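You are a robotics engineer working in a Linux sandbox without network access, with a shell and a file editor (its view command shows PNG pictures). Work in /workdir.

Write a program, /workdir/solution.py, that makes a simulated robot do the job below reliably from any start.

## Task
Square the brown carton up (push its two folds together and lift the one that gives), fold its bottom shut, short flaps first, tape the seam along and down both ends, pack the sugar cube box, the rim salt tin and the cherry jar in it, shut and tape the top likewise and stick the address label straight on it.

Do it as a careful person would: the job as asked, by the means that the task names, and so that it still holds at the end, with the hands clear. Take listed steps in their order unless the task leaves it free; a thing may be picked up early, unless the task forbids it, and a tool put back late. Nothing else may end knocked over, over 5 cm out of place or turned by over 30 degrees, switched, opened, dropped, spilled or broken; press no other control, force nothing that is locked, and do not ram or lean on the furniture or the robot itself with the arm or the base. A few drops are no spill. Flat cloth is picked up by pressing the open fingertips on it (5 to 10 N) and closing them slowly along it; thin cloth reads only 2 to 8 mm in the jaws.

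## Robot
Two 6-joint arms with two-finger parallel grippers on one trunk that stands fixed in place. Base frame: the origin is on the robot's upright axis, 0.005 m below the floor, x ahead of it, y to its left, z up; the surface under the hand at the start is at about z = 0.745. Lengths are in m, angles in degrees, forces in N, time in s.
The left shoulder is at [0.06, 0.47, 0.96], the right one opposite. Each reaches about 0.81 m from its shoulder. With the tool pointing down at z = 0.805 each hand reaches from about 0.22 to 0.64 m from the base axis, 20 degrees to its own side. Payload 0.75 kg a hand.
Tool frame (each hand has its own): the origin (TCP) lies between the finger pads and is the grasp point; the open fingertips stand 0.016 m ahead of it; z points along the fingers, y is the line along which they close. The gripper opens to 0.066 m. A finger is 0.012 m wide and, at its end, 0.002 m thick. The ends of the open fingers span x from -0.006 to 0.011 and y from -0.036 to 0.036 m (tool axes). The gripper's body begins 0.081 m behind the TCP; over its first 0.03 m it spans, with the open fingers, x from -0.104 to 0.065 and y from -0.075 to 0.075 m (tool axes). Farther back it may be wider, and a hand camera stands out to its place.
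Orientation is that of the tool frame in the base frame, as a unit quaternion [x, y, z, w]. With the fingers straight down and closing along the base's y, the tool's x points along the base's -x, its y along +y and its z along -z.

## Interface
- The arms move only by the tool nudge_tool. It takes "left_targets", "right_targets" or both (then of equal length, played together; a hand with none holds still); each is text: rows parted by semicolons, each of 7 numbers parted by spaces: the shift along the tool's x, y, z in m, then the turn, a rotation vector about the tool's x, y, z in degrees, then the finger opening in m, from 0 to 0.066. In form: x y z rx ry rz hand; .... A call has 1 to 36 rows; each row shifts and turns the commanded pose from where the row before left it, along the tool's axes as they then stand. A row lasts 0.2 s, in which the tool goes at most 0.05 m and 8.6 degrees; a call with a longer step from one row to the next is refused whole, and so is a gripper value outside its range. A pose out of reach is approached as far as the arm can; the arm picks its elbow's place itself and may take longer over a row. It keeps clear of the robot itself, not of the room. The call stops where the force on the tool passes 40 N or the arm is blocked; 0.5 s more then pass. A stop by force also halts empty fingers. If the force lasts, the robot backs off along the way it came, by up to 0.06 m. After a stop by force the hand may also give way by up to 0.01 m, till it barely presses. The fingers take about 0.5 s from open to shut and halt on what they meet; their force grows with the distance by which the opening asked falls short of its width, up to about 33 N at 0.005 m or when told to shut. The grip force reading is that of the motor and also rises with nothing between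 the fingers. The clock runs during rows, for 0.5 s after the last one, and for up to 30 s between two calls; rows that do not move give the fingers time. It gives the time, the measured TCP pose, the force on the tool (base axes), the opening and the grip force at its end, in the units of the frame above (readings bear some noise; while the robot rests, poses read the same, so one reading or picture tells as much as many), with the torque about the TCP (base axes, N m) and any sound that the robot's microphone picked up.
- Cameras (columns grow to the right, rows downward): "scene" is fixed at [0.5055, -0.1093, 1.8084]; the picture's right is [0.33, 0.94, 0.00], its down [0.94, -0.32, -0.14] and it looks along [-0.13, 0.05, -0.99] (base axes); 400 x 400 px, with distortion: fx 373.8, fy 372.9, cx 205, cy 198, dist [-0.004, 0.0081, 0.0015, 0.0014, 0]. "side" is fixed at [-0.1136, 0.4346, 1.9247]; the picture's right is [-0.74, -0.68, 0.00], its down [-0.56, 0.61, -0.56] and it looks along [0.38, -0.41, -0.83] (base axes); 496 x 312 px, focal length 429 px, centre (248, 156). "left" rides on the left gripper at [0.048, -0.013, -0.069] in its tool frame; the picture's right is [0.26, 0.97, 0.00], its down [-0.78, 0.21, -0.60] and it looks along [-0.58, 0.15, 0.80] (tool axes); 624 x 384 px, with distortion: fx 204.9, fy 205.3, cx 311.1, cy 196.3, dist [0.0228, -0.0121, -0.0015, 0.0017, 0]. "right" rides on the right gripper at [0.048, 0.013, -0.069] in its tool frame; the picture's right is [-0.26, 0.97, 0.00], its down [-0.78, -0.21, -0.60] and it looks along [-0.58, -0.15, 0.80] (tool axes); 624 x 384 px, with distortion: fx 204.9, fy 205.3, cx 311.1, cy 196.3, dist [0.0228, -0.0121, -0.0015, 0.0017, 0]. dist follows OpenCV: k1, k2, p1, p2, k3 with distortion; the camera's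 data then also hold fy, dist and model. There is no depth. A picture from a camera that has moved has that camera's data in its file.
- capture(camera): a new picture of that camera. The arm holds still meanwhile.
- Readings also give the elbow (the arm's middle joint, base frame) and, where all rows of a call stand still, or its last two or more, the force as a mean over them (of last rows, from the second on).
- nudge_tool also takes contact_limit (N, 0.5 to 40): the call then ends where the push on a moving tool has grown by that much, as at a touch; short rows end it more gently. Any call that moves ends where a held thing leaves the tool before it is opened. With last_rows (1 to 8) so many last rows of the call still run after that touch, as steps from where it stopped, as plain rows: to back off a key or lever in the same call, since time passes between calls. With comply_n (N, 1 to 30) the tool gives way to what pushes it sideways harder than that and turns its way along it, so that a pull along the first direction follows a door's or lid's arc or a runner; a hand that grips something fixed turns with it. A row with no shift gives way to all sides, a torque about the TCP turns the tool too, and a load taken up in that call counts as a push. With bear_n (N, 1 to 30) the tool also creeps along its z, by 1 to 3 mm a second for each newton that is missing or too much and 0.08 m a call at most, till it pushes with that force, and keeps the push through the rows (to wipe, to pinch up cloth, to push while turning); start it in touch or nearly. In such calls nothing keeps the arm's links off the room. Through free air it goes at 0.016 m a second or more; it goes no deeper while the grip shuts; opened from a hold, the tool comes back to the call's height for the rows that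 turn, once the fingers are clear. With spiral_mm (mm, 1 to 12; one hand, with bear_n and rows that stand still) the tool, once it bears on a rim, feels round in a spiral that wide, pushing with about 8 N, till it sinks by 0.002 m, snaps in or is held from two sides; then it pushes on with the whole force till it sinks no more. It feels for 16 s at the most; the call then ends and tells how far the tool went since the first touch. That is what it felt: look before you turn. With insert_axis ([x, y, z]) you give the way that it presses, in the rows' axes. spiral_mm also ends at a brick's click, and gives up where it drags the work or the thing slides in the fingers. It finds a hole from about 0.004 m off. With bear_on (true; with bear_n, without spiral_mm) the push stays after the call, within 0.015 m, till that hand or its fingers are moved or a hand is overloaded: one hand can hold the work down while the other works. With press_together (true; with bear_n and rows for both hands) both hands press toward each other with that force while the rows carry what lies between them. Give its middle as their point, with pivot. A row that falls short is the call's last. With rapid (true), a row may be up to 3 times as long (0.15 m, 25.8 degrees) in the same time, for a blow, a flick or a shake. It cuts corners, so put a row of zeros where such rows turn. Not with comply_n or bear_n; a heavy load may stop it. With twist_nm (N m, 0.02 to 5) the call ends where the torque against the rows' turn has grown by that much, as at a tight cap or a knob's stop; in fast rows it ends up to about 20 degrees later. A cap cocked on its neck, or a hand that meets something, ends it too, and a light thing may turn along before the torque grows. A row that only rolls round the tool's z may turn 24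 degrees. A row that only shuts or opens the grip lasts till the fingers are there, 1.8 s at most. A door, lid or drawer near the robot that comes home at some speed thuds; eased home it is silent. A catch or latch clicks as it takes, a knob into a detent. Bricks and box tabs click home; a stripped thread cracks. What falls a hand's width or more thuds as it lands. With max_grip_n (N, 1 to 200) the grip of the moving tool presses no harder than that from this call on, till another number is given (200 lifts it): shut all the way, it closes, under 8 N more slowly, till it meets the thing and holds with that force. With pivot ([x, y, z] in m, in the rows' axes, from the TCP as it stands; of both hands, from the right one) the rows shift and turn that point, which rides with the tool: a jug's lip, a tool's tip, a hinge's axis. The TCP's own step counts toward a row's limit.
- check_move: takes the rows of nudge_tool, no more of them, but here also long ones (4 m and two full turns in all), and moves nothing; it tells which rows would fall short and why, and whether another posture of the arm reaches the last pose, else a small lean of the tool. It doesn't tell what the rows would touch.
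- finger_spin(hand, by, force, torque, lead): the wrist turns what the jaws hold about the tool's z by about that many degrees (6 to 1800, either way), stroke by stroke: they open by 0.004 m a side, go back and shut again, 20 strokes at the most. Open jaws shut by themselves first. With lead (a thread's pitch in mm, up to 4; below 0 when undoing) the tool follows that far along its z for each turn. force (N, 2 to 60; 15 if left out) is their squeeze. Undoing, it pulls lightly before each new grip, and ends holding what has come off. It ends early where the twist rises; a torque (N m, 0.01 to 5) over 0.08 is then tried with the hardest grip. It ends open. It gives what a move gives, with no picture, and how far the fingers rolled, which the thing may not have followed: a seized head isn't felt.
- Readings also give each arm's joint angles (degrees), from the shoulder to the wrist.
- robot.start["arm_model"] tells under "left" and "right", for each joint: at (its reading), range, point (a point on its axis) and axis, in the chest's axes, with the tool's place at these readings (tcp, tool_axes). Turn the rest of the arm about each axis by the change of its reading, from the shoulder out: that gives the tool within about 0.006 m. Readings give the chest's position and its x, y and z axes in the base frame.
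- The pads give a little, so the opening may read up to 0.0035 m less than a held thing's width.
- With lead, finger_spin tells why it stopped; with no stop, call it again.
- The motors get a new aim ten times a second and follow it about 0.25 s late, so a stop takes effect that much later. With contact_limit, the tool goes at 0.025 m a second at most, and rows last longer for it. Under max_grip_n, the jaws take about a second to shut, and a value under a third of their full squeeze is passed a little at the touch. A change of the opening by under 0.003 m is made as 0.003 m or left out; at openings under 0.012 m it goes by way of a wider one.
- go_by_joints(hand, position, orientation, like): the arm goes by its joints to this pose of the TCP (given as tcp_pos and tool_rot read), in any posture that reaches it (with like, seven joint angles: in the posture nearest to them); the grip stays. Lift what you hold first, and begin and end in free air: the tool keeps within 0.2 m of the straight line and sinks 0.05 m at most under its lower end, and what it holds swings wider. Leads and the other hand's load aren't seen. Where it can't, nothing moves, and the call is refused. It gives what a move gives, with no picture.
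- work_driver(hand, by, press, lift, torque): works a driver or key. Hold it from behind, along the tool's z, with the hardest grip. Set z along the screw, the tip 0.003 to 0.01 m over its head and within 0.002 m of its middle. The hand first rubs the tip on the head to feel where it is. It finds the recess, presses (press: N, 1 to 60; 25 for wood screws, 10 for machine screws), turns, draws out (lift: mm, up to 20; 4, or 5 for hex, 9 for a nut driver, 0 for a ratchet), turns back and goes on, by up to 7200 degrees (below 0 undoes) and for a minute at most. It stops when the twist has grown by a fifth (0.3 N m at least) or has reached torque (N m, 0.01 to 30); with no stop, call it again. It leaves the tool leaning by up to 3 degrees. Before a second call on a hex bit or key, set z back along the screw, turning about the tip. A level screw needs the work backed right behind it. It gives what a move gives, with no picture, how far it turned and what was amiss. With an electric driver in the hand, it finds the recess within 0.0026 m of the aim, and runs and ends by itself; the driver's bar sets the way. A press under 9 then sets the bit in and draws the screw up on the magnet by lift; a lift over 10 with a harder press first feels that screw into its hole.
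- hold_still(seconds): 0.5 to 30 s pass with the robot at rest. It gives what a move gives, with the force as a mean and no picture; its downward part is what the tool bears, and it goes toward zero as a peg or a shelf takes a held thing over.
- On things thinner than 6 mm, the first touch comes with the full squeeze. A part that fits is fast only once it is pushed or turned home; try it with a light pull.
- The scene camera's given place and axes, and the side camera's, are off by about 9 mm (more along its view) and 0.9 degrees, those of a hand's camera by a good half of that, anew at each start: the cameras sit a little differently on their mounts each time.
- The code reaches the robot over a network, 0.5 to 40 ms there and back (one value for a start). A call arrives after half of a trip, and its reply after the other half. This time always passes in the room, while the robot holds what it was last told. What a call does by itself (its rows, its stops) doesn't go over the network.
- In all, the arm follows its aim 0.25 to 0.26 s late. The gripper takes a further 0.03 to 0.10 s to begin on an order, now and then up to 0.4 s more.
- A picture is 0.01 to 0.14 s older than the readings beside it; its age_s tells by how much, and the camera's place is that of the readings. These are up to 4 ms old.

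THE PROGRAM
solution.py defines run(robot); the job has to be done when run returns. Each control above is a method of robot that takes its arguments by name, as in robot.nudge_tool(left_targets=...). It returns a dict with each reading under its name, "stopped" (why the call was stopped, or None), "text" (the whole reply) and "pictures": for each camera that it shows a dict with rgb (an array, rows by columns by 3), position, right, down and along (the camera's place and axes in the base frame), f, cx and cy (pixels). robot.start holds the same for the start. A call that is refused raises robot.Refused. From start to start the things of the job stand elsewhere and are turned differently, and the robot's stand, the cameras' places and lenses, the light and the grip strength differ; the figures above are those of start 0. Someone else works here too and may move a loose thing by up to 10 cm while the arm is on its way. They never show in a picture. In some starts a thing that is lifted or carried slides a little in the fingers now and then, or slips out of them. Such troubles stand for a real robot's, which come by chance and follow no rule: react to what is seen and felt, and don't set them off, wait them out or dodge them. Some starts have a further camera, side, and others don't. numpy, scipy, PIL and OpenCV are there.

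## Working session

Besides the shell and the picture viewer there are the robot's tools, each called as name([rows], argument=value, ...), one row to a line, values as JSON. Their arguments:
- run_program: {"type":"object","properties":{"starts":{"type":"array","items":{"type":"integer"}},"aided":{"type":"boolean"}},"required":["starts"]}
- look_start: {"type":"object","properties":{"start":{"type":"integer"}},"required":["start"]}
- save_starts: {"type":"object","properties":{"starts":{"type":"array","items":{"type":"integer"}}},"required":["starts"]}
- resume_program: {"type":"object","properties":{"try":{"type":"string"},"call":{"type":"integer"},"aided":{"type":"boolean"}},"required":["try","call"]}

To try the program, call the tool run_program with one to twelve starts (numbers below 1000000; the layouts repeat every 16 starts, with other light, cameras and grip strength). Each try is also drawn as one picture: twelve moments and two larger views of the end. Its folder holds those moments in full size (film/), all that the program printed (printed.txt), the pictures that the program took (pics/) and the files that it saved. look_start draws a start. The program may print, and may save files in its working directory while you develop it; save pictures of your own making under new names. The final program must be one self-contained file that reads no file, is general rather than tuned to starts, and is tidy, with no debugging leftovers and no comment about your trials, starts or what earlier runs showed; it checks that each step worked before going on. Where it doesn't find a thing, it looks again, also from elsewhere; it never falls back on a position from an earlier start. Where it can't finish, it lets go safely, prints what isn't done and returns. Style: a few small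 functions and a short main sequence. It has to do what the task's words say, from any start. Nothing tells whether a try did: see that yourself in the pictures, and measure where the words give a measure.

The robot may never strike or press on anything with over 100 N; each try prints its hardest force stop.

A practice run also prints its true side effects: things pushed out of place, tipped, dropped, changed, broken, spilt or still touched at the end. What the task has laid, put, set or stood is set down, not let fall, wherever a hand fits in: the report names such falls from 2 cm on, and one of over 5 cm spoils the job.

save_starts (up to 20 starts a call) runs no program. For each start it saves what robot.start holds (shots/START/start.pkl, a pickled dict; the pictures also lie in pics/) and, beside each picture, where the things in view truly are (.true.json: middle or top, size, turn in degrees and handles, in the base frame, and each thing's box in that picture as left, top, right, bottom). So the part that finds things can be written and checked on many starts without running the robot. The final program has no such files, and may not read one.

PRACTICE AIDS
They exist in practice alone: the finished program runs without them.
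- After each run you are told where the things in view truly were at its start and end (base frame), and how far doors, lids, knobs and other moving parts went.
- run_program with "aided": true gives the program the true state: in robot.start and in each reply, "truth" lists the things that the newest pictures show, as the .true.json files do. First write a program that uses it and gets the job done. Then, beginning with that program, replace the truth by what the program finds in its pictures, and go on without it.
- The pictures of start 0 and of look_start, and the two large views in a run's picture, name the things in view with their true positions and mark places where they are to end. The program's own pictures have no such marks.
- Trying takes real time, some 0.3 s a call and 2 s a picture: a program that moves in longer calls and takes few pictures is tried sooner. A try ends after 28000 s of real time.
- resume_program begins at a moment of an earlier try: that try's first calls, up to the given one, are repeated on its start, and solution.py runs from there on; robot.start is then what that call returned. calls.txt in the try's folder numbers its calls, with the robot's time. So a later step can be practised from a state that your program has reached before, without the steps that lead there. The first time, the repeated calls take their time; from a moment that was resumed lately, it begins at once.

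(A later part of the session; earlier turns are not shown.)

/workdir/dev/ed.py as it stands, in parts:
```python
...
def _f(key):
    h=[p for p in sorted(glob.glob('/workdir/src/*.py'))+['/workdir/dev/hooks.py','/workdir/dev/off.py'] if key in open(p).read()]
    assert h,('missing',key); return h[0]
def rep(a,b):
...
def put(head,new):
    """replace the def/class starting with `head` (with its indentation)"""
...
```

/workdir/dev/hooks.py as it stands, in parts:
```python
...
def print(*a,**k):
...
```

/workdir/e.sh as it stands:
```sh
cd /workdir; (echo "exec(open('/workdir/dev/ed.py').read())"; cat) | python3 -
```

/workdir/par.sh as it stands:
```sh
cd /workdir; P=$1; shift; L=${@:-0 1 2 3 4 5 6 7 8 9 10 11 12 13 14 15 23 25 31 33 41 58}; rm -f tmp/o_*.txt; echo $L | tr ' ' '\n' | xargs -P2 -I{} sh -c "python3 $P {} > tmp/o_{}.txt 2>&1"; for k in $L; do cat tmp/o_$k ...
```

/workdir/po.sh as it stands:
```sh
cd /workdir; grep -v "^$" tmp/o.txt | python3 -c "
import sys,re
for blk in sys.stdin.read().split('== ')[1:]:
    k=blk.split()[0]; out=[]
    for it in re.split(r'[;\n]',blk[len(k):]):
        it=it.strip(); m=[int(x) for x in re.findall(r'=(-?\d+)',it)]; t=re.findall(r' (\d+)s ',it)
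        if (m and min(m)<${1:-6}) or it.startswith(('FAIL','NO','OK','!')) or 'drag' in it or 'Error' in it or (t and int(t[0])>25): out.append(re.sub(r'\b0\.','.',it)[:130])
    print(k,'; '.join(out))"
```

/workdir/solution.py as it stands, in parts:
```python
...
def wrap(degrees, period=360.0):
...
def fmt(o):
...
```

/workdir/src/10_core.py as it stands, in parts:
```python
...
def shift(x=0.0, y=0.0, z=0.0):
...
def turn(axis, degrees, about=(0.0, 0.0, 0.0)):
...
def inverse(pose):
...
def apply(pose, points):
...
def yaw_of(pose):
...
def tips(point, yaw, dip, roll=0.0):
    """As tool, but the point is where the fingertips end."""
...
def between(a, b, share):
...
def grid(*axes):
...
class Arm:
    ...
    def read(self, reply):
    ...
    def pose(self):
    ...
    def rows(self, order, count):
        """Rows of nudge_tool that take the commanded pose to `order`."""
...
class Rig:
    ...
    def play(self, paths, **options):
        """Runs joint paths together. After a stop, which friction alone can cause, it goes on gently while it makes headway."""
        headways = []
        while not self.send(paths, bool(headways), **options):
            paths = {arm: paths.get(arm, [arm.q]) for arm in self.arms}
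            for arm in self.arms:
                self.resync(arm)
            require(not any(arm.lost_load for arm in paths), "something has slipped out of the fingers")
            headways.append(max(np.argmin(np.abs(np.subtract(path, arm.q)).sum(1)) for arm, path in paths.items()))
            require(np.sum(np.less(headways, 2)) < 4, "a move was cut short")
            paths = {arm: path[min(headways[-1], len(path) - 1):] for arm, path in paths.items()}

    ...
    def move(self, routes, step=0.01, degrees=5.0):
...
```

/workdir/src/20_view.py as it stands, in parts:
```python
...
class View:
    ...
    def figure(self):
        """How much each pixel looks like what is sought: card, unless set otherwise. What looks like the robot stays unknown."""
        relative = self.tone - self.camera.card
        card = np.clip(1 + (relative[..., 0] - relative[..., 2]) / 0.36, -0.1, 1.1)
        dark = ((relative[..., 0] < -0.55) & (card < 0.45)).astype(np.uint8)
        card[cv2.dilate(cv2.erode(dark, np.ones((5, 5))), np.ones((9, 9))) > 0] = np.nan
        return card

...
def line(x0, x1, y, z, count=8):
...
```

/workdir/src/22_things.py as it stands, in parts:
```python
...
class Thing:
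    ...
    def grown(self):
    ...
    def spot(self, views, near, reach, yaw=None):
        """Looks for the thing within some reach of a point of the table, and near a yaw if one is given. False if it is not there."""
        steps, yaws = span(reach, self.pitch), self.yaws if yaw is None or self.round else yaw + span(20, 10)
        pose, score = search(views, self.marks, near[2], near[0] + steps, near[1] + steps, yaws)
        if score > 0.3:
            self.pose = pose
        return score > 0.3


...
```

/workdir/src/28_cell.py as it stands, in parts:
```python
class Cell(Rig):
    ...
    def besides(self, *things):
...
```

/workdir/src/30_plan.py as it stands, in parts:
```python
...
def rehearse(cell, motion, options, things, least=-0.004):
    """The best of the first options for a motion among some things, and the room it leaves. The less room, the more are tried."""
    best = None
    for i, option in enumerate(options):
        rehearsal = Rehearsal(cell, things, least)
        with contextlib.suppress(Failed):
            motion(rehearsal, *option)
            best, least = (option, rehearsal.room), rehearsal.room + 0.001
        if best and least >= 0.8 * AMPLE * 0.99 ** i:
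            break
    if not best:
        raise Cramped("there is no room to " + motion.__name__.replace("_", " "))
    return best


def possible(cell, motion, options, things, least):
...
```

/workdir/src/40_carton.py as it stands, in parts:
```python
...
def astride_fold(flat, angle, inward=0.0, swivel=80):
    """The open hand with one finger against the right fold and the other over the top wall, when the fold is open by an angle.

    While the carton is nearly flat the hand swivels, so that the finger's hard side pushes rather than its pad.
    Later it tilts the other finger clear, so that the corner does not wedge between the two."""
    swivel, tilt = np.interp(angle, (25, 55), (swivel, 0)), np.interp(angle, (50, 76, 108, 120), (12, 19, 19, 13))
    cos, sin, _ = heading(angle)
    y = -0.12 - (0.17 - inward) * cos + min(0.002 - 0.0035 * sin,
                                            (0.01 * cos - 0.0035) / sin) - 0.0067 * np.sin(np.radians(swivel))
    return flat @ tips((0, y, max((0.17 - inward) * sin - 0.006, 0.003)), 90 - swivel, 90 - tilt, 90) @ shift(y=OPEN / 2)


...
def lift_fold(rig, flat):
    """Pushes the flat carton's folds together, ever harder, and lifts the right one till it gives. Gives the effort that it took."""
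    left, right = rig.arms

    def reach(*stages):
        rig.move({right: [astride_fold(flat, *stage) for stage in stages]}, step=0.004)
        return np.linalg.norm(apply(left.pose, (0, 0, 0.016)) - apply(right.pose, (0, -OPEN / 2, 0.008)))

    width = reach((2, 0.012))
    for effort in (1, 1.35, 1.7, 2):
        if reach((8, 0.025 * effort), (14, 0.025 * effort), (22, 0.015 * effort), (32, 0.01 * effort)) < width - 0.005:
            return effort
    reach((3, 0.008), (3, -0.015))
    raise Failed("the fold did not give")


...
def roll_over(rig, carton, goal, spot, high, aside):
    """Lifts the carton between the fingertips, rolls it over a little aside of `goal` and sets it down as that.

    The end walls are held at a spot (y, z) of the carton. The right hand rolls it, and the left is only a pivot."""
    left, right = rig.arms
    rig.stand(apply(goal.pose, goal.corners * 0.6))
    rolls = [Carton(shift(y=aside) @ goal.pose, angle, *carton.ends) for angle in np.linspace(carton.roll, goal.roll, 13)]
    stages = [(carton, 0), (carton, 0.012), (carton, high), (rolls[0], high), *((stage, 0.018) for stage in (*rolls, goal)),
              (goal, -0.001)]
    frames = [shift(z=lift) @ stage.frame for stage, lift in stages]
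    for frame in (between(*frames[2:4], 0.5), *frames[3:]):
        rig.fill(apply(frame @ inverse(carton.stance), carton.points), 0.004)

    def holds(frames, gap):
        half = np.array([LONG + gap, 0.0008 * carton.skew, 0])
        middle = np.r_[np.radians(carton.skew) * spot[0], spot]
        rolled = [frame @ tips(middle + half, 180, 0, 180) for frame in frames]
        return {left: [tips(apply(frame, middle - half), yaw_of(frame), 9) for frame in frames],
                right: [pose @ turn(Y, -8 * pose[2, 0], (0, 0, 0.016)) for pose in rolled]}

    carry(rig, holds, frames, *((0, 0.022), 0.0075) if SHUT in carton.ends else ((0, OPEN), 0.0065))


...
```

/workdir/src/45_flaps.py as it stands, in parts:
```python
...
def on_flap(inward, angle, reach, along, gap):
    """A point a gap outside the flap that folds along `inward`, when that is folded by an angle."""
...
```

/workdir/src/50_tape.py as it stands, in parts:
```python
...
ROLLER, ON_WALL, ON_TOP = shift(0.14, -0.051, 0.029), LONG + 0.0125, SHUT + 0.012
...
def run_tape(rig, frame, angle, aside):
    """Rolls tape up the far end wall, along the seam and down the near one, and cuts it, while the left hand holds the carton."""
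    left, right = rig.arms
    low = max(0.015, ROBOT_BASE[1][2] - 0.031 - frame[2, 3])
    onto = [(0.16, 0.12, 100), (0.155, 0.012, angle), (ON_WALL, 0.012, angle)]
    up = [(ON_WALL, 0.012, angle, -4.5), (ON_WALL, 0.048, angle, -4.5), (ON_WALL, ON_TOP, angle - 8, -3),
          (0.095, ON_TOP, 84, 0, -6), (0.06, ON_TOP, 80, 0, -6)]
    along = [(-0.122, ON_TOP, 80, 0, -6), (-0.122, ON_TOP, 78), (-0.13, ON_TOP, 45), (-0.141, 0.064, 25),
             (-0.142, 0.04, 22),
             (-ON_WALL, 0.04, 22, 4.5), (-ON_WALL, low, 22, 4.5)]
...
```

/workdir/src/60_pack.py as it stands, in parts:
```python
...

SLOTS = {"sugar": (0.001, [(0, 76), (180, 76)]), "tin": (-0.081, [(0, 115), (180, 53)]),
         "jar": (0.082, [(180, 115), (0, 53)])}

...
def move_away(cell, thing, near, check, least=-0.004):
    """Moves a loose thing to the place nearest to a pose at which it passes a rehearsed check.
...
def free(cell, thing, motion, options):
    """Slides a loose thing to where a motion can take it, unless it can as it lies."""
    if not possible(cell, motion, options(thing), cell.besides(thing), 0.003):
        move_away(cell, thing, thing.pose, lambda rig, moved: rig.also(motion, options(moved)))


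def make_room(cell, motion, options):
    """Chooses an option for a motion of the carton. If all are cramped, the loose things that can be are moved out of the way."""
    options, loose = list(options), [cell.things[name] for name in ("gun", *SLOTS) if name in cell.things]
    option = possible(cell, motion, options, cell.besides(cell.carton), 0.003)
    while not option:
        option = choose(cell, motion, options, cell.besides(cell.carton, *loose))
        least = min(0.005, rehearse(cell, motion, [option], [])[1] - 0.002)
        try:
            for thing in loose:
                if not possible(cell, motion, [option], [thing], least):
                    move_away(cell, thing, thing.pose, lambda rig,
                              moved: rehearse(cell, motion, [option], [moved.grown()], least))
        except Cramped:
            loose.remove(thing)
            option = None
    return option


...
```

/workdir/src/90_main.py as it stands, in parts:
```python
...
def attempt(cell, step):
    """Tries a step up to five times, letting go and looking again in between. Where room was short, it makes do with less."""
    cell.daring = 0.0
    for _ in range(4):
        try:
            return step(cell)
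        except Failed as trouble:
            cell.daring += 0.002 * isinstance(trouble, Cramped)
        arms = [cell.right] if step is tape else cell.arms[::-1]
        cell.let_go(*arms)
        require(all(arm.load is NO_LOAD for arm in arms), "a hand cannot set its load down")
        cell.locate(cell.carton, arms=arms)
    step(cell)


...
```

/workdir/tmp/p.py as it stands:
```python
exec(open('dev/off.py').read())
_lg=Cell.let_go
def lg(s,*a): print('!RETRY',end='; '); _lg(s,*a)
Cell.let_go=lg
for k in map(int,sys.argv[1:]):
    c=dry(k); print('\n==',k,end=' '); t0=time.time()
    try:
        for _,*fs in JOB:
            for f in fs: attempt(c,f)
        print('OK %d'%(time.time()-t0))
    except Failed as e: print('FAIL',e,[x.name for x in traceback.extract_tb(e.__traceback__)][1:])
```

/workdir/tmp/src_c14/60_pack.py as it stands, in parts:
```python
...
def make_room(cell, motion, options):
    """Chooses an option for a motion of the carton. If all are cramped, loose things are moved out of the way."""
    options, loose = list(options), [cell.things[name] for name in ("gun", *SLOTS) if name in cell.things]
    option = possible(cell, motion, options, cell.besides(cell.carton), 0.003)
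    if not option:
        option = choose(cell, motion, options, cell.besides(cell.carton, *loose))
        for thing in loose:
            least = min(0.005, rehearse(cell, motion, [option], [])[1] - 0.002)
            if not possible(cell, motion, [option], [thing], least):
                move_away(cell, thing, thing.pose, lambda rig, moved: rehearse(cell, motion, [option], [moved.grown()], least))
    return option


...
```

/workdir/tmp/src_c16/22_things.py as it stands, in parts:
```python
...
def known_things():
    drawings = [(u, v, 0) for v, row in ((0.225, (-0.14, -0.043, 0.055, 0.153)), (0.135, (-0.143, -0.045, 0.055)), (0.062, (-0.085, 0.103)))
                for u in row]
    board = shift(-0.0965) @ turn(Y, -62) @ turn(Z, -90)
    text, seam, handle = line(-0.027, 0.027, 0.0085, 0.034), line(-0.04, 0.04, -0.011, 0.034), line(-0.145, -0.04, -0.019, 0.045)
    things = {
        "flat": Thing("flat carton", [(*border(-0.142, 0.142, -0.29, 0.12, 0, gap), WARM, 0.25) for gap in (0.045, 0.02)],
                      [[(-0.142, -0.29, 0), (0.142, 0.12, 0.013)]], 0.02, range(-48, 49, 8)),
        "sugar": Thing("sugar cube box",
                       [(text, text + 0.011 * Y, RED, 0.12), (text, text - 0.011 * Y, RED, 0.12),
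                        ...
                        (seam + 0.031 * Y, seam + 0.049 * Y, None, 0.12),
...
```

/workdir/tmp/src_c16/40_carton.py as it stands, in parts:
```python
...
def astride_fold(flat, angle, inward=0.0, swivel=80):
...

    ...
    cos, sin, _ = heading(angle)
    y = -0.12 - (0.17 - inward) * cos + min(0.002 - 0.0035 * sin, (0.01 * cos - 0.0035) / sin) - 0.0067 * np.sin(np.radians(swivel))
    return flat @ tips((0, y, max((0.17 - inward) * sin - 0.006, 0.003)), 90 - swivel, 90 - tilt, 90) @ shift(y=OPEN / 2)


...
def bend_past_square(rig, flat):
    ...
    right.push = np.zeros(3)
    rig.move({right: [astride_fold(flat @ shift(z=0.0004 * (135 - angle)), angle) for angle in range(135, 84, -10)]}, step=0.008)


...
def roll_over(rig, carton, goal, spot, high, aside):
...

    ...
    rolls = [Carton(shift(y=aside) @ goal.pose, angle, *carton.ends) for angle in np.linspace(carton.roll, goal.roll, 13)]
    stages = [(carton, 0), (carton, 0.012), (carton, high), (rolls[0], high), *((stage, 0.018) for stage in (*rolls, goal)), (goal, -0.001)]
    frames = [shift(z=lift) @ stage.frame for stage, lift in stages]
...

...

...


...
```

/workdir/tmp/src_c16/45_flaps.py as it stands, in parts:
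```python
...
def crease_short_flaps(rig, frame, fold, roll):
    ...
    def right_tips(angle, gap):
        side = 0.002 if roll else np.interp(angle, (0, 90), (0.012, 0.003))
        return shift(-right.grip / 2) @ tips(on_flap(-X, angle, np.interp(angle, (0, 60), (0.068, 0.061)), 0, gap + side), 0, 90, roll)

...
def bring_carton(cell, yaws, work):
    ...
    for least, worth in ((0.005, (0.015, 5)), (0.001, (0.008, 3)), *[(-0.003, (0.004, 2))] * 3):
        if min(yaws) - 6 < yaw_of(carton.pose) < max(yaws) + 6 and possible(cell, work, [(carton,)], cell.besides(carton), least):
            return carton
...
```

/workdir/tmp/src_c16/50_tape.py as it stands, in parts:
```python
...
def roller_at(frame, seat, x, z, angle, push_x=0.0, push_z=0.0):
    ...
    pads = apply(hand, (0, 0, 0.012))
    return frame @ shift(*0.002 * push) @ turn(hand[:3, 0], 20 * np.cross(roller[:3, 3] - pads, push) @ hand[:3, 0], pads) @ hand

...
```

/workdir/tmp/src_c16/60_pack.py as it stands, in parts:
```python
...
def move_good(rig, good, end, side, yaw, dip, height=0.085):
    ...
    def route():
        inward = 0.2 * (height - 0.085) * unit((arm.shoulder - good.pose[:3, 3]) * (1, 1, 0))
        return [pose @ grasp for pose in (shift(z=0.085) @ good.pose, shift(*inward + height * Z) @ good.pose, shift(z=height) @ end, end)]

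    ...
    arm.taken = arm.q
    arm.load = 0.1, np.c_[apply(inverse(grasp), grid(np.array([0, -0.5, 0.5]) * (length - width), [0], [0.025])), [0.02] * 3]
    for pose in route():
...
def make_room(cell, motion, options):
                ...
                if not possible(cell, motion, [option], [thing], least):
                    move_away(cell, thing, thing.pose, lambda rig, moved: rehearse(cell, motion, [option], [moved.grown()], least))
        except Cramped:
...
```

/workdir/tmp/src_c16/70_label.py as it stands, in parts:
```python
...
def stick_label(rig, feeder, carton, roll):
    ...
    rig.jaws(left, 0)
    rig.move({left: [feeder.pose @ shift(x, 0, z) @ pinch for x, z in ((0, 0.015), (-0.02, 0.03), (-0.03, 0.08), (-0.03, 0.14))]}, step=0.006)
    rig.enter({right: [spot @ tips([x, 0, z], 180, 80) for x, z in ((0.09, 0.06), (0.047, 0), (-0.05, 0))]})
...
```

```bash
cd /workdir && cat dev/ed.py && python3 - <<'E'
import glob,re
def rx(a,b):
    pat=r'\s+'.join(map(re.escape,a.split())); n=0
    for f in glob.glob('src/*.py'):
        s=open(f).read(); s2,k=re.subn(pat,lambda m:b,s); n+=k
        if k: open(f,'w').write(s2)
    if n!=1: print('!!',n,a[:60])
rx('"""Runs joint paths together. After a stop, which friction alone can cause, it goes on gently while it makes headway."""','"""Runs joint paths together. After a stop, which mere friction can cause, it goes on gently while it gets on."""')
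rx('"""How much each pixel looks like what is sought: card, unless set otherwise. What looks like the robot stays unknown."""','"""How much each pixel looks like what is sought: card, unless set otherwise. The robot counts as unknown."""')
rx('return [np.array([(x, y, z) for x in xs for y in (y0 - out, y1 + out)] + [(x, y, z) for y in ys for x in (x0 - out, x1 + out)]) for out in (-gap, gap)]',
   'return [np.r_[grid(xs, (y0 - out, y1 + out), [z]), grid((x0 - out, x1 + out), ys, [z])] for out in (-gap, gap)]')
rx('"""Looks for the thing within some reach of a point of the table, and near a yaw if one is given. False if it is not there."""','"""Whether the thing is found within some reach of a point of the table, and near a yaw if one is given."""')
rx('drawings = [(u, v, 0) for v, row in ((0.225, (-0.14, -0.043, 0.055, 0.153)), (0.135, (-0.143, -0.045, 0.055)), (0.062, (-0.085, 0.103))) for u in row]',
   'rows = {0.225: (-0.14, -0.043, 0.055, 0.153), 0.135: (-0.143, -0.045, 0.055), 0.062: (-0.085, 0.103)}\n    drawings = [(u, v, 0) for v, row in rows.items() for u in row]')
rx('text, seam, handle = line(-0.027, 0.027, 0.0085, 0.034), line(-0.04, 0.04, -0.011, 0.034), line(-0.145, -0.04, -0.019, 0.045)',
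   'text, seam = line(-0.027, 0.027, 0.0085, 0.034), line(-0.04, 0.04, -0.011, 0.034)\n    handle = line(-0.145, -0.04, -0.019, 0.045)')
rx('''for gap in (0.008, 0.02): step = normals * gap * view.camera.focal / np.linalg.norm(mixes @ corners[0] - view.pose[:3, 3], axis=1)[:, None]''',
   '''distances = np.linalg.norm(mixes @ corners[0] - view.pose[:3, 3], axis=1)
        for gap in (0.008, 0.02):
            step = normals * gap * view.camera.focal / distances[:, None]''')
rx('"""The best of the first options for a motion among some things, and the room it leaves. The less room, the more are tried."""','"""The best option for a motion among some things, and the room it leaves. The less room, the more are tried."""')
rx('"""The open hand with one finger against the right fold and the other over the top wall, when the fold is open by an angle.','"""The hand with one finger against the right fold and one over the top wall, when the fold is open by an angle.')
rx('y = -0.12 - (0.17 - inward) * cos + min(0.002 - 0.0035 * sin, (0.01 * cos - 0.0035) / sin) - 0.0067 * np.sin(np.radians(swivel))',
   'under = min(0.002 - 0.0035 * sin, (0.01 * cos - 0.0035) / sin)\n    y = -0.12 - (0.17 - inward) * cos + under - 0.0067 * np.sin(np.radians(swivel))')
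rx('''"""Pushes the flat carton's folds together, ever harder, and lifts the right one till it gives. Gives the effort that it took."""''','''"""Pushes the flat carton's folds together, ever harder, and lifts the right one till it gives. Gives the effort."""''')
rx('rig.move({right: [astride_fold(flat @ shift(z=0.0004 * (135 - angle)), angle) for angle in range(135, 84, -10)]}, step=0.008)',
   'back = [astride_fold(flat @ shift(z=0.0004 * (135 - angle)), angle) for angle in range(135, 84, -10)]\n    rig.move({right: back}, step=0.008)')
rx('stages = [(carton, 0), (carton, 0.012), (carton, high), (rolls[0], high), *((stage, 0.018) for stage in (*rolls, goal)), (goal, -0.001)]',
   'stages = [(carton, 0), (carton, 0.012), (carton, high), (rolls[0], high),\n              *((stage, 0.018) for stage in (*rolls, goal)), (goal, -0.001)]')
rx('return shift(-right.grip / 2) @ tips(on_flap(-X, angle, np.interp(angle, (0, 60), (0.068, 0.061)), 0, gap + side), 0, 90, roll)',
   'reach = np.interp(angle, (0, 60), (0.068, 0.061))\n        return shift(-right.grip / 2) @ tips(on_flap(-X, angle, reach, 0, gap + side), 0, 90, roll)')
rx('''right = rig.right route = [frame @ tips(on_flap(Y, angle, np.interp(angle, (40, 70), (0.071, 0.062)), np.interp(angle, (70, 80), (along, 0.05)), gap),
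 90, np.interp(angle, (0, 60, 80, 90), (45, 60, 60, 80))) for angle, gap in ((0, 0.04), *((angle, 0.002) for angle in range(0, 91, 10)))]''',
'''def press(angle, gap=0.002):
        reach, aside = np.interp(angle, (40, 70), (0.071, 0.062)), np.interp(angle, (70, 80), (along, 0.05))
        return frame @ tips(on_flap(Y, angle, reach, aside, gap), 90, np.interp(angle, (0, 60, 80, 90), (45, 60, 60, 80)))

    right, route = rig.right, [press(0, 0.04), *map(press, range(0, 91, 10))]''')
rx('if min(yaws) - 6 < yaw_of(carton.pose) < max(yaws) + 6 and possible(cell, work, [(carton,)], cell.besides(carton), least):',
   'turned = min(yaws) - 6 < yaw_of(carton.pose) < max(yaws) + 6\n        if turned and possible(cell, work, [(carton,)], cell.besides(carton), least):')
rx('(0.11, -0.025, 0.029, 0.028), (0.14, -0.051, 0.012, 0.013),','(0.11, -0.025, 0.029, 0.028), (0.14, -0.051, 0.012, 0.013),')
rx('return frame @ shift(*0.002 * push) @ turn(hand[:3, 0], 20 * np.cross(roller[:3, 3] - pads, push) @ hand[:3, 0], pads) @ hand',
   'torque = np.cross(roller[:3, 3] - pads, push) @ hand[:3, 0]\n    return frame @ shift(*0.002 * push) @ turn(hand[:3, 0], 20 * torque, pads) @ hand')
rx('"""Rolls tape up the far end wall, along the seam and down the near one, and cuts it, while the left hand holds the carton."""','"""Rolls tape up the far end wall, along the seam and down the near one, and cuts it. The left hand holds the carton."""')
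rx('(-0.142, 0.04, 22), (-ON_WALL, 0.04, 22, 4.5),','(-0.142, 0.04, 22), (-ON_WALL, 0.04, 22, 4.5),')
rx('(180, 76)]), "tin":','(180, 76)]),\n         "tin":')
rx('return [pose @ grasp for pose in (shift(z=0.085) @ good.pose, shift(*inward + height * Z) @ good.pose, shift(z=height) @ end, end)]',
   'poses = shift(z=0.085) @ good.pose, shift(*inward + height * Z) @ good.pose, shift(z=height) @ end, end\n        return [pose @ grasp for pose in poses]')
rx('arm.load = 0.1, np.c_[apply(inverse(grasp), grid(np.array([0, -0.5, 0.5]) * (length - width), [0], [0.025])), [0.02] * 3]',
   'centres = grid(np.array([0, -0.5, 0.5]) * (length - width), [0], [0.025])\n    arm.load = 0.1, np.c_[apply(inverse(grasp), centres), [0.02] * 3]')
rx('"""Chooses an option for a motion of the carton. If all are cramped, the loose things that can be are moved out of the way."""','"""Chooses an option for a motion of the carton. If all are cramped, loose things are moved out of the way."""')
rx('move_away(cell, thing, thing.pose, lambda rig, moved: rehearse(cell, motion, [option], [moved.grown()], least))',
   'move_away(cell, thing, thing.pose,\n                              lambda rig, moved: rehearse(cell, motion, [option], [moved.grown()], least))')
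rx('rig.move({left: [feeder.pose @ shift(x, 0, z) @ pinch for x, z in ((0, 0.015), (-0.02, 0.03), (-0.03, 0.08), (-0.03, 0.14))]}, step=0.006)',
   'peel = (0, 0.015), (-0.02, 0.03), (-0.03, 0.08), (-0.03, 0.14)\n    rig.move({left: [feeder.pose @ shift(x, 0, z) @ pinch for x, z in peel]}, step=0.006)')
rx('"""Tries a step up to five times, letting go and looking again in between. Where room was short, it makes do with less."""','"""Tries a step up to five times, letting go and looking again in between. If room was short, it makes do with less."""')
E
awk 'length>124 {print FILENAME":"FNR": "length}' src/*.py; cat src/*.py > tmp/all.py; python3 - <<'E'
import ast,re,builtins
s=open('/workdir/tmp/all.py').read(); t=ast.parse(s)
names=[n.name for n in ast.walk(t) if isinstance(n,(ast.FunctionDef,ast.ClassDef))]+[n.id for a in t.body if isinstance(a,ast.Assign) for n in ast.walk(a) if isinstance(n,ast.Name) and isinstance(n.ctx,ast.Store)]
print('unused',[n for n in set(names) if len(re.findall(r'\b%s\b'%n,s))<2])
for f in ast.walk(t):
    if isinstance(f,ast.FunctionDef):
        st={n.id for n in ast.walk(f) if isinstance(n,ast.Name) and isinstance(n.ctx,ast.Store)}|{a.arg for a in f.args.args}; ld={n.id for n in ast.walk(f) if isinstance(n,ast.Name) and isinstance(n.ctx,ast.Load)}
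        u=st-ld-{'_','self'}
        if u: print(f.name,u,end='; ')
E
(sh par.sh tmp/p.py > tmp/o.txt; sh po.sh -1) 2>&1 | cut -c1-420
```

```text
import glob
def _f(key):
    h=[p for p in sorted(glob.glob('/workdir/src/*.py'))+['/workdir/dev/hooks.py','/workdir/dev/off.py'] if key in open(p).read()]
    assert h,('missing',key); return h[0]
def rep(a,b):
    p=_f(a); s=open(p).read(); assert s.count(a)==1,('count',s.count(a),a); open(p,'w').write(s.replace(a,b))
def put(head,new):
    """replace the def/class starting with `head` (with its indentation)"""
    p=_f('\n'+head); s=open(p).read(); i=s.index('\n'+head)+1; ind=len(head)-len(head.lstrip()); L=s[i:].split('\n'); n=1
    while n<len(L) and (not L[n].strip() or len(L[n])-len(L[n].lstrip())>ind): n+=1
    while not L[n-1].strip(): n-=1
    rest='\n'.join(L[n:]); open(p,'w').write(s[:i]+(new.strip('\n')+'\n'+rest if new.strip() else rest.lstrip('\n')))
unused ['wrap']
divide {'poses'}; leave {'room'}; fill {'points', 'radii'}; avoid {'arm', 'thing'}; stand {'points'}; confirm {'arm', 'thing'}; holds {'name', 'low', 'high', 'arm'}; feel {'give', 'free'}; trace {'step', 'degrees'}; swing {'degrees'}; stand_aside {'rig'}; 0 NO move_it_away [(.300 .030 90)] remove=-24 move_good=-15; NO move_it_away [(.300 .030 90)] remove=-24 move_good=-15; NO move_it_away [(.300 .030 90)] remove=-24 move_good=-15; OK 55
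1 remove 0s [drag_good box(.223 .058 -87) (.300 .090 -90) 0 270 83]; OK 54
2 OK 19
3 OK 41
4 NO move_it_away [(.300 .030 90)] move_good=-15 remove=-3 tin/box=0; OK 29
5 OK 20
6 ?stand_it_up 88s no; OK 117
7 NO move_it_away [(.300 .030 90)] table=-21 move_good=-14; NO move_it_away [(.300 .030 90)] table=-21 move_good=-14; NO move_it_away [(.300 .030 90)] table=-21 move_good=-14; OK 31
8 NO move_it_away [(.300 .030 0)] move_good=-17 remove=3; NO move_it_away [(.300 .030 0)] move_good=-17 remove=3; OK 67
9 OK 30
10 NO move_it_away [(.300 .030 90)] move_good=-15 tin/box=0 remove=0; remove 0s [drag_good box(.253 .182 -98) (.300 .090 -90) 0 90 90] base/r15=9; OK 92
11 OK 28
12 OK 20
13 OK 40
14 ?stand_it_up 98s no; remove 0s [drag_good box(.240 .155 -91) (.300 .090 -90) 0 90 90] base/r15=9; OK 133
15 NO move_it_away [(.300 .030 90)] move_good=-14 remove=-2; NO move_it_away [(.300 .030 90)] move_good=-14 remove=-2; remove 0s [drag_good box(.459 .177 112) (.300 .090 90) 0 270 83]; OK 41
23 NO move_it_away [(.300 .030 0)] remove=-9 move_good=-7; OK 73
25 OK 19
31 ?stand_it_up 86s no; NO move_it_away [(.300 .030 90)] table=-28 move_good=-14 remove=-14; NO move_it_away [(.300 .030 90)] table=-28 move_good=-14 remove=-14; NO move_it_away [(.300 .030 90)] table=-28 move_good=-14; remove 0s [drag_good box(.557 .156 112) (.360 .030 90) 0 270 83]; OK 119
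33 OK 19
41 !ARMS ('run_tape', 116) 6; !ARMS ('run_tape', 117) 9; OK 25
58 OK 23
```

```bash
cd /workdir && sh e.sh <<'E'
put("def wrap(","")
rep("def fmt(o):","def wrap(d,p=360.): return (d+p/2)%p-p/2\ndef fmt(o):")
E
cat src/*.py > solution.py && python3 -m py_compile solution.py && cp solution.py tmp/clean_129.py && wc -l solution.py && grep -n "truth\|pickle\|open(" solution.py; sed -n 68,82p solution.py
```

```text
1848 solution.py

def rotvec(pose):
    return Rotation.from_matrix(pose[:3, :3]).as_rotvec()


def yaw_of(pose):
    return np.degrees(np.arctan2(pose[1, 0], pose[0, 0]))


def heading(yaw, dip=0.0):
    """Unit vector with this bearing that points so many degrees below level."""
    yaw, dip = np.radians([yaw, dip])
    return np.array([np.cos(yaw) * np.cos(dip), np.sin(yaw) * np.cos(dip), -np.sin(dip)])
```

run_program(starts=[240,241,242,243,244,245,246,247,248,249,250,251])

```text
start 240: the program ran to its end; ended at 2016 s after 1080 calls; force stops 0; side effects: none; picture: runs/129_start240/film.png
truly, at the start (base frame, m): brown carton middle [0.407, -0.194, 0.738], turned -92.0 degrees; sugar cube box middle [0.505, -0.037, 0.753], turned -11.0 degrees; brown carton inside top [0.357, -0.192, 0.825], turned -92.0 degrees; rim salt tin middle [0.382, 0.242, 0.753], turned -99.0 degrees; cherry jar middle [0.388, -0.016, 0.766], turned -57.0 degrees; address label middle [0.491, 0.12, 0.811], turned -92.0 degrees; brown carton left wall middle [0.408, -0.159, 0.745], turned to 2.0 degrees (shut 90.0, open 0.0); brown carton left top flap middle [0.503, -0.163, 0.745], turned to 0.0 degrees (shut 90.0, open 0.0); brown carton left bottom flap middle [0.314, -0.155, 0.745], turned to 0.0 degrees (shut 90.0, open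 0.0); brown carton front top flap middle [0.506, -0.199, 0.738], turned to 0.0 degrees (shut 90.0, open 0.0); brown carton back wall middle [0.4, -0.364, 0.748], turned to 178.0 degrees (shut 90.0, open 0.0); brown carton front bottom flap middle [0.308, -0.19, 0.738], turned to 0.0 degrees (shut 90.0, open 0.0); label feeder middle [0.517, 0.12, 0.774], turned -92.0 degrees; brown carton back top flap middle [0.498, -0.368, 0.748], turned to 0.0 degrees (shut 90.0, open 0.0); brown carton back bottom flap middle [0.301, -0.36, 0.748], turned to 0.0 degrees (shut 90.0, open 0.0); leaflet middle [0.752, -0.249, 0.869], turned -92.0 degrees
truly, at the end (base frame, m): brown carton middle [0.462, -0.158, 0.794], turned -54.0 degrees; sugar cube box middle [0.4, -0.212, 0.759], turned -54.0 degrees; brown carton inside top [0.392, -0.208, 0.744], turned -54.0 degrees; rim salt tin middle [0.349, -0.142, 0.76], turned -156.0 degrees; cherry jar middle [0.443, -0.273, 0.774], turned 60.0 degrees; address label middle [0.419, -0.17, 0.851], turned -143.0 degrees; brown carton right top flap middle [0.437, -0.269, 0.845], turned to 90.0 degrees (shut 90.0, open 0.0); brown carton back top flap middle [0.353, -0.229, 0.849], turned to 90.1 degrees (shut 90.0, open 0.0); red tape gun middle [0.38, -0.586, 0.765], turned 9.0 degrees; brown carton right wall middle [0.461, -0.305, 0.794], turned to 91.8 degrees (shut 90.0, open 0.0); brown carton back wall middle [0.318, -0.254, 0.794], turned to 88.2 degrees (shut 90.0, open 0.0); brown carton front top flap middle [0.427, -0.183, 0.849], turned to 90.3 degrees (shut 90.0, open 0.0)
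truly, parts that move: brown carton left wall turns from 90 (shut) to 0 (open) degrees: 2 at the start, 2 to 135 on the way, 91.8 at the end; brown carton left top flap turns from 90 (shut) to 0 (open) degrees: 0 at the start, 0 to 113 on the way, 90 at the end; brown carton left bottom flap turns from 90 (shut) to 0 (open) degrees: 0 at the start, 0 to 109.7 on the way, 89.7 at the end; brown carton front top flap turns from 90 (shut) to 0 (open) degrees: 0 at the start, -0.9 to 90.3 on the way, 90.3 at the end; brown carton back wall turns from 90 (shut) to 0 (open) degrees: 178 at the start, 45 to 178 on the way, 88.2 at the end; brown carton front bottom flap turns from 90 (shut) to 0 (open) degrees: 0 at the start, -0.1 to 90.3 on the way, 90 at the end; brown carton back top flap turns from 90 (shut) to 0 (open) degrees: 0 at the start, -0.3 to 90.3 on the way, 90.1 at the end; brown carton back bottom flap turns from 90 (shut) to 0 (open) degrees: 0 at the start, -0.4 to 90.3 on the way, 90 at the end

start 241: the program ran to its end; ended at 1415 s after 726 calls; force stops 0; side effects: none; picture: runs/129_start241/film.png
truly, at the start (base frame, m): brown carton middle [0.339, -0.181, 0.739], turned -87.0 degrees; sugar cube box middle [0.223, 0.058, 0.754], turned -87.0 degrees; brown carton inside top [0.29, -0.184, 0.825], turned -87.0 degrees; rim salt tin middle [0.376, 0.214, 0.754], turned -84.0 degrees; cherry jar middle [0.233, 0.195, 0.767], turned 18.0 degrees; address label middle [0.431, 0.098, 0.812], turned -87.0 degrees; brown carton left wall middle [0.338, -0.146, 0.746], turned to 2.0 degrees (shut 90.0, open 0.0); brown carton left top flap middle [0.432, -0.142, 0.746], turned to 0.0 degrees (shut 90.0, open 0.0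); brown carton front top flap middle [0.438, -0.177, 0.739], turned to 0.0 degrees (shut 90.0, open 0.0); brown carton left bottom flap middle [0.243, -0.151, 0.746], turned to 0.0 degrees (shut 90.0, open 0.0); brown carton front bottom flap middle [0.24, -0.186, 0.739], turned to 0.0 degrees (shut 90.0, open 0.0); brown carton back wall middle [0.347, -0.351, 0.748], turned to 178.0 degrees (shut 90.0, open 0.0); brown carton back top flap middle [0.446, -0.346, 0.748], turned to 0.0 degrees (shut 90.0, open 0.0); label feeder middle [0.457, 0.1, 0.774], turned -87.0 degrees; brown carton back bottom flap middle [0.249, -0.356, 0.748], turned to 0.0 degrees (shut 90.0, open 0.0); brown carton right wall middle [0.349, -0.386, 0.742], turned to 2.0 degrees (shut 90.0, open 0.0)
truly, at the end (base frame, m): brown carton middle [0.463, -0.152, 0.794], turned -55.0 degrees; sugar cube box middle [0.392, -0.201, 0.761], turned -56.0 degrees; brown carton inside top [0.392, -0.202, 0.745], turned -55.0 degrees; rim salt tin middle [0.347, -0.132, 0.761], turned 32.0 degrees; cherry jar middle [0.435, -0.266, 0.774], turned 143.0 degrees; address label middle [0.418, -0.163, 0.852], turned -144.0 degrees; brown carton right top flap middle [0.436, -0.263, 0.846], turned to 89.9 degrees (shut 90.0, open 0.0); brown carton back top flap middle [0.352, -0.222, 0.85], turned to 90.1 degrees (shut 90.0, open 0.0); brown carton right wall middle [0.46, -0.3, 0.794], turned to 92.0 degrees (shut 90.0, open 0.0); red tape gun middle [0.378, -0.617, 0.766], turned 13.0 degrees; brown carton front top flap middle [0.427, -0.177, 0.85], turned to 90.2 degrees (shut 90.0, open 0.0); brown carton back wall middle [0.317, -0.247, 0.794], turned to 88.0 degrees (shut 90.0, open 0.0)
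truly, parts that move: brown carton left wall turns from 90 (shut) to 0 (open) degrees: 2 at the start, 2 to 135 on the way, 92 at the end; brown carton left top flap turns from 90 (shut) to 0 (open) degrees: 0 at the start, 0 to 105.8 on the way, 89.9 at the end; brown carton front top flap turns from 90 (shut) to 0 (open) degrees: 0 at the start, -1.2 to 90.3 on the way, 90.2 at the end; brown carton left bottom flap turns from 90 (shut) to 0 (open) degrees: 0 at the start, 0 to 105.9 on the way, 89.7 at the end; brown carton front bottom flap turns from 90 (shut) to 0 (open) degrees: 0 at the start, -0.3 to 90.3 on the way, 90 at the end; brown carton back wall turns from 90 (shut) to 0 (open) degrees: 178 at the start, 45 to 178 on the way, 88 at the end; brown carton back top flap turns from 90 (shut) to 0 (open) degrees: 0 at the start, 0 to 90.3 on the way, 90.1 at the end; brown carton back bottom flap turns from 90 (shut) to 0 (open) degrees: 0 at the start, -0.6 to 90.3 on the way, 90 at the end

start 242: the program ran to its end; ended at 1308 s after 659 calls; force stops 0; side effects: none; picture: runs/129_start242/film.png
truly, at the start (base frame, m): brown carton middle [0.353, -0.16, 0.74], turned -89.0 degrees; sugar cube box middle [0.475, 0.249, 0.755], turned -107.0 degrees; brown carton inside top [0.304, -0.162, 0.827], turned -89.0 degrees; rim salt tin middle [0.427, 0.068, 0.755], turned 107.0 degrees; cherry jar middle [0.583, 0.188, 0.768], turned 15.0 degrees; address label middle [0.606, 0.046, 0.813], turned -130.0 degrees; brown carton left wall middle [0.352, -0.125, 0.747], turned to 2.0 degrees (shut 90.0, open 0.0); brown carton left bottom flap middle [0.257, -0.128, 0.747], turned to 0.0 degrees (shut 90.0, open 0.0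); brown carton front bottom flap middle [0.254, -0.163, 0.74], turned to 0.0 degrees (shut 90.0, open 0.0); brown carton left top flap middle [0.447, -0.123, 0.747], turned to 0.0 degrees (shut 90.0, open 0.0); brown carton front top flap middle [0.452, -0.158, 0.74], turned to 0.0 degrees (shut 90.0, open 0.0); brown carton back wall middle [0.357, -0.33, 0.75], turned to 178.0 degrees (shut 90.0, open 0.0); brown carton back bottom flap middle [0.258, -0.333, 0.75], turned to 0.0 degrees (shut 90.0, open 0.0); brown carton back top flap middle [0.456, -0.328, 0.75], turned to 0.0 degrees (shut 90.0, open 0.0); brown carton right wall middle [0.358, -0.366, 0.743], turned to 2.0 degrees (shut 90.0, open 0.0); brown carton right bottom flap middle [0.263, -0.368, 0.743], turned to -0.0 degrees (shut 90.0, open 0.0)
truly, at the end (base frame, m): brown carton middle [0.458, -0.154, 0.796], turned -53.0 degrees; sugar cube box middle [0.389, -0.209, 0.762], turned 127.0 degrees; brown carton inside top [0.389, -0.207, 0.746], turned -53.0 degrees; rim salt tin middle [0.343, -0.146, 0.762], turned -157.0 degrees; cherry jar middle [0.44, -0.28, 0.775], turned -37.0 degrees; address label middle [0.414, -0.169, 0.853], turned -143.0 degrees; brown carton right top flap middle [0.435, -0.266, 0.847], turned to 89.9 degrees (shut 90.0, open 0.0); brown carton back top flap middle [0.351, -0.228, 0.851], turned to 90.1 degrees (shut 90.0, open 0.0); brown carton right wall middle [0.46, -0.302, 0.796], turned to 91.8 degrees (shut 90.0, open 0.0); brown carton back wall middle [0.316, -0.254, 0.796], turned to 88.2 degrees (shut 90.0, open 0.0); brown carton front top flap middle [0.424, -0.18, 0.851], turned to 90.2 degrees (shut 90.0, open 0.0)
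truly, parts that move: brown carton left wall turns from 90 (shut) to 0 (open) degrees: 2 at the start, 2 to 135 on the way, 91.8 at the end; brown carton left bottom flap turns from 90 (shut) to 0 (open) degrees: 0 at the start, 0 to 107.5 on the way, 89.7 at the end; brown carton front bottom flap turns from 90 (shut) to 0 (open) degrees: 0 at the start, 0 to 90.3 on the way, 90 at the end; brown carton left top flap turns from 90 (shut) to 0 (open) degrees: 0 at the start, 0 to 104.5 on the way, 89.9 at the end; brown carton front top flap turns from 90 (shut) to 0 (open) degrees: 0 at the start, -0.6 to 90.3 on the way, 90.2 at the end; brown carton back wall turns from 90 (shut) to 0 (open) degrees: 178 at the start, 45 to 178 on the way, 88.2 at the end; brown carton back bottom flap turns from 90 (shut) to 0 (open) degrees: 0 at the start, 0 to 90.3 on the way, 90 at the end; brown carton back top flap turns from 90 (shut) to 0 (open) degrees: 0 at the start, 0 to 90.3 on the way, 90.1 at the end

start 243: the program ran to its end; ended at 1463 s after 706 calls; force stops 0; side effects: none; picture: runs/129_start243/film.png
truly, at the start (base frame, m): brown carton middle [0.374, -0.162, 0.733], turned -68.0 degrees; sugar cube box middle [0.329, 0.062, 0.748], turned 62.0 degrees; brown carton inside top [0.328, -0.18, 0.82], turned -68.0 degrees; rim salt tin middle [0.456, 0.11, 0.748], turned 39.0 degrees; cherry jar middle [0.566, 0.241, 0.761], turned 96.0 degrees; address label middle [0.573, 0.068, 0.807], turned -73.0 degrees; label feeder middle [0.597, 0.076, 0.769], turned -73.0 degrees; brown carton left top flap middle [0.449, -0.094, 0.74], turned to 0.0 degrees (shut 90.0, open 0.0); brown carton left bottom flap middle [0.273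, -0.165, 0.74], turned to 0.0 degrees (shut 90.0, open 0.0); brown carton left wall middle [0.361, -0.129, 0.74], turned to 2.0 degrees (shut 90.0, open 0.0); brown carton front bottom flap middle [0.282, -0.199, 0.733], turned to 0.0 degrees (shut 90.0, open 0.0); brown carton front top flap middle [0.466, -0.125, 0.733], turned to 0.0 degrees (shut 90.0, open 0.0); brown carton back bottom flap middle [0.345, -0.356, 0.743], turned to 0.0 degrees (shut 90.0, open 0.0); brown carton back wall middle [0.437, -0.32, 0.743], turned to 178.0 degrees (shut 90.0, open 0.0)
truly, at the end (base frame, m): brown carton middle [0.458, -0.147, 0.789], turned -52.0 degrees; sugar cube box middle [0.395, -0.2, 0.755], turned -52.0 degrees; brown carton inside top [0.39, -0.2, 0.739], turned -52.0 degrees; rim salt tin middle [0.343, -0.129, 0.756], turned 156.0 degrees; cherry jar middle [0.442, -0.265, 0.769], turned 34.0 degrees; address label middle [0.414, -0.166, 0.846], turned -143.0 degrees; brown carton right top flap middle [0.437, -0.259, 0.841], turned to 89.9 degrees (shut 90.0, open 0.0); brown carton back top flap middle [0.352, -0.223, 0.844], turned to 90.1 degrees (shut 90.0, open 0.0); brown carton right wall middle [0.463, -0.294, 0.789], turned to 91.9 degrees (shut 90.0, open 0.0); red tape gun middle [0.479, -0.557, 0.76], turned -12.0 degrees; brown carton front top flap middle [0.424, -0.174, 0.844], turned to 90.1 degrees (shut 90.0, open 0.0)
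truly, parts that move: brown carton left top flap turns from 90 (shut) to 0 (open) degrees: 0 at the start, 0 to 104.7 on the way, 89.9 at the end; brown carton left bottom flap turns from 90 (shut) to 0 (open) degrees: 0 at the start, 0 to 108 on the way, 89.7 at the end; brown carton left wall turns from 90 (shut) to 0 (open) degrees: 2 at the start, 2 to 135 on the way, 91.9 at the end; brown carton front bottom flap turns from 90 (shut) to 0 (open) degrees: 0 at the start, 0 to 90.3 on the way, 90 at the end; brown carton front top flap turns from 90 (shut) to 0 (open) degrees: 0 at the start, -0.2 to 90.3 on the way, 90.1 at the end; brown carton back bottom flap turns from 90 (shut) to 0 (open) degrees: 0 at the start, -0.2 to 90.3 on the way, 90 at the end; brown carton back wall turns from 90 (shut) to 0 (open) degrees: 178 at the start, 45 to 178 on the way, 88.1 at the end; brown carton right bottom flap turns from 90 (shut) to 0 (open) degrees: -0 at the start, -0 to 106.3 on the way, 89.7 at the end

start 244: the program ran to its end; ended at 820 s after 501 calls; force stops 10, the hardest at 49 N; side effects: none; picture: runs/129_start244/film.png
truly, at the start (base frame, m): brown carton middle [0.401, -0.137, 0.743], turned -88.0 degrees; sugar cube box middle [0.337, 0.19, 0.758], turned 133.0 degrees; brown carton inside top [0.352, -0.138, 0.829], turned -88.0 degrees; rim salt tin middle [0.296, 0.061, 0.758], turned 123.0 degrees; cherry jar middle [0.429, 0.044, 0.771], turned 159.0 degrees; address label middle [0.541, 0.134, 0.816], turned -113.0 degrees; brown carton left bottom flap middle [0.305, -0.105, 0.75], turned to 0.0 degrees (shut 90.0, open 0.0); brown carton front bottom flap middle [0.303, -0.14, 0.743], turned to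 0.0 degrees (shut 90.0, open 0.0); label feeder middle [0.565, 0.124, 0.778], turned -113.0 degrees; brown carton left wall middle [0.4, -0.102, 0.75], turned to 2.0 degrees (shut 90.0, open 0.0); brown carton left top flap middle [0.495, -0.099, 0.75], turned to 0.0 degrees (shut 90.0, open 0.0); brown carton back bottom flap middle [0.308, -0.31, 0.753], turned to 0.0 degrees (shut 90.0, open 0.0); brown carton back wall middle [0.406, -0.307, 0.753], turned to 178.0 degrees (shut 90.0, open 0.0); brown carton front top flap middle [0.5, -0.134, 0.743], turned to 0.0 degrees (shut 90.0, open 0.0); brown carton right bottom flap middle [0.312, -0.345, 0.746], turned to -0.0 degrees (shut 90.0, open 0.0); brown carton right wall middle [0.407, -0.342, 0.746], turned to 2.0 degrees (shut 90.0, open 0.0)
truly, at the end (base frame, m): brown carton middle [0.316, -0.263, 0.882], turned -48.0 degrees; sugar cube box middle [0.337, 0.19, 0.758], turned 133.0 degrees; brown carton inside top [0.38, -0.205, 0.932], turned -48.0 degrees; rim salt tin middle [0.296, 0.061, 0.758], turned 123.0 degrees; cherry jar middle [0.429, 0.044, 0.771], turned 159.0 degrees; address label middle [0.541, 0.134, 0.816], turned -113.0 degrees; brown carton front bottom flap middle [0.341, -0.24, 0.965], turned to 52.3 degrees (shut 90.0, open 0.0); brown carton right bottom flap middle [0.433, -0.264, 0.936], turned to 87.5 degrees (shut 90.0, open 0.0); brown carton right wall middle [0.462, -0.296, 0.882], turned to 89.9 degrees (shut 90.0, open 0.0); brown carton back bottom flap middle [0.42, -0.171, 0.965], turned to 52.3 degrees (shut 90.0, open 0.0); brown carton left bottom flap middle [0.328, -0.147, 0.936], turned to 87.5 degrees (shut 90.0, open 0.0); red tape gun middle [0.371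, -0.421, 0.768], turned -25.0 degrees; brown carton front top flap middle [0.316, -0.262, 0.784], turned to 1.3 degrees (shut 90.0, open 0.0); brown carton right top flap middle [0.461, -0.297, 0.788], turned to -0.0 degrees (shut 90.0, open 0.0); brown carton back wall middle [0.446, -0.148, 0.882], turned to 90.1 degrees (shut 90.0, open 0.0)
truly, parts that move: brown carton left bottom flap turns from 90 (shut) to 0 (open) degrees: 0 at the start, 0 to 109.6 on the way, 87.5 at the end; brown carton front bottom flap turns from 90 (shut) to 0 (open) degrees: 0 at the start, 0 to 90.3 on the way, 52.3 at the end; brown carton left wall turns from 90 (shut) to 0 (open) degrees: 2 at the start, 2 to 135 on the way, 89.9 at the end; brown carton left top flap turns from 90 (shut) to 0 (open) degrees: 0 at the start, 0 to 0 on the way, 0 at the end; brown carton back bottom flap turns from 90 (shut) to 0 (open) degrees: 0 at the start, -0.4 to 90.3 on the way, 52.3 at the end; brown carton back wall turns from 90 (shut) to 0 (open) degrees: 178 at the start, 45 to 178 on the way, 90.1 at the end; brown carton front top flap turns from 90 (shut) to 0 (open) degrees: 0 at the start, -0.2 to 1.9 on the way, 1.3 at the end; brown carton right bottom flap turns from 90 (shut) to 0 (open) degrees: -0 at the start, -0 to 109.1 on the way, 87.5 at the end
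Stopped because a move was cut short. Not done: tape the bottom, pack the goods, fold the top shut, tape the top, stick the label on, put the tape gun back.

start 245: the program ran to its end; ended at 1446 s after 739 calls; force stops 1, the hardest at 40 N; side effects: none; picture: runs/129_start245/film.png
truly, at the start (base frame, m): brown carton middle [0.485, -0.222, 0.738], turned -89.0 degrees; sugar cube box middle [0.289, -0.013, 0.754], turned -69.0 degrees; brown carton inside top [0.436, -0.223, 0.825], turned -89.0 degrees; rim salt tin middle [0.437, 0.182, 0.754], turned 88.0 degrees; cherry jar middle [0.337, 0.171, 0.767], turned -63.0 degrees; address label middle [0.566, 0.073, 0.812], turned -69.0 degrees; brown carton left bottom flap middle [0.39, -0.189, 0.745], turned to 0.0 degrees (shut 90.0, open 0.0); brown carton front bottom flap middle [0.386, -0.224, 0.738], turned to 0.0 degrees (shut 90.0, open 0.0); brown carton back bottom flap middle [0.39, -0.394, 0.748], turned to 0.0 degrees (shut 90.0, open 0.0); brown carton left wall middle [0.484, -0.187, 0.745], turned to 2.0 degrees (shut 90.0, open 0.0); label feeder middle [0.59, 0.082, 0.774], turned -69.0 degrees; brown carton right bottom flap middle [0.395, -0.429, 0.741], turned to -0.0 degrees (shut 90.0, open 0.0); brown carton back wall middle [0.489, -0.391, 0.748], turned to 178.0 degrees (shut 90.0, open 0.0); brown carton right wall middle [0.49, -0.427, 0.741], turned to 2.0 degrees (shut 90.0, open 0.0); brown carton left top flap middle [0.579, -0.184, 0.745], turned to 0.0 degrees (shut 90.0, open 0.0); brown carton front top flap middle [0.584, -0.219, 0.738], turned to 0.0 degrees (shut 90.0, open 0.0)
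truly, at the end (base frame, m): brown carton middle [0.461, -0.15, 0.794], turned -54.0 degrees; sugar cube box middle [0.396, -0.202, 0.761], turned -55.0 degrees; brown carton inside top [0.391, -0.202, 0.745], turned -54.0 degrees; rim salt tin middle [0.344, -0.134, 0.761], turned 34.0 degrees; cherry jar middle [0.442, -0.267, 0.774], turned -177.0 degrees; address label middle [0.415, -0.166, 0.852], turned -143.0 degrees; brown carton right top flap middle [0.437, -0.262, 0.846], turned to 89.9 degrees (shut 90.0, open 0.0); brown carton right wall middle [0.462, -0.297, 0.794], turned to 91.8 degrees (shut 90.0, open 0.0); brown carton back top flap middle [0.353, -0.223, 0.85], turned to 90.1 degrees (shut 90.0, open 0.0); brown carton front top flap middle [0.426, -0.176, 0.85], turned to 90.2 degrees (shut 90.0, open 0.0); brown carton back wall middle [0.318, -0.249, 0.794], turned to 88.2 degrees (shut 90.0, open 0.0)
truly, parts that move: brown carton left bottom flap turns from 90 (shut) to 0 (open) degrees: 0 at the start, 0 to 108.7 on the way, 89.7 at the end; brown carton front bottom flap turns from 90 (shut) to 0 (open) degrees: 0 at the start, -0.1 to 90.3 on the way, 90 at the end; brown carton back bottom flap turns from 90 (shut) to 0 (open) degrees: 0 at the start, 0 to 90.3 on the way, 90 at the end; brown carton left wall turns from 90 (shut) to 0 (open) degrees: 2 at the start, 2 to 135 on the way, 91.8 at the end; brown carton right bottom flap turns from 90 (shut) to 0 (open) degrees: -0 at the start, -0 to 106.3 on the way, 89.7 at the end; brown carton back wall turns from 90 (shut) to 0 (open) degrees: 178 at the start, 45 to 178 on the way, 88.2 at the end; brown carton right wall turns from 90 (shut) to 0 (open) degrees: 2 at the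 start, 2 to 135 on the way, 91.8 at the end; brown carton left top flap turns from 90 (shut) to 0 (open) degrees: 0 at the start, 0 to 103.1 on the way, 89.9 at the end

start 246: the program ran to its end; ended at 1367 s after 630 calls; force stops 0; side effects: none; picture: runs/129_start246/film.png
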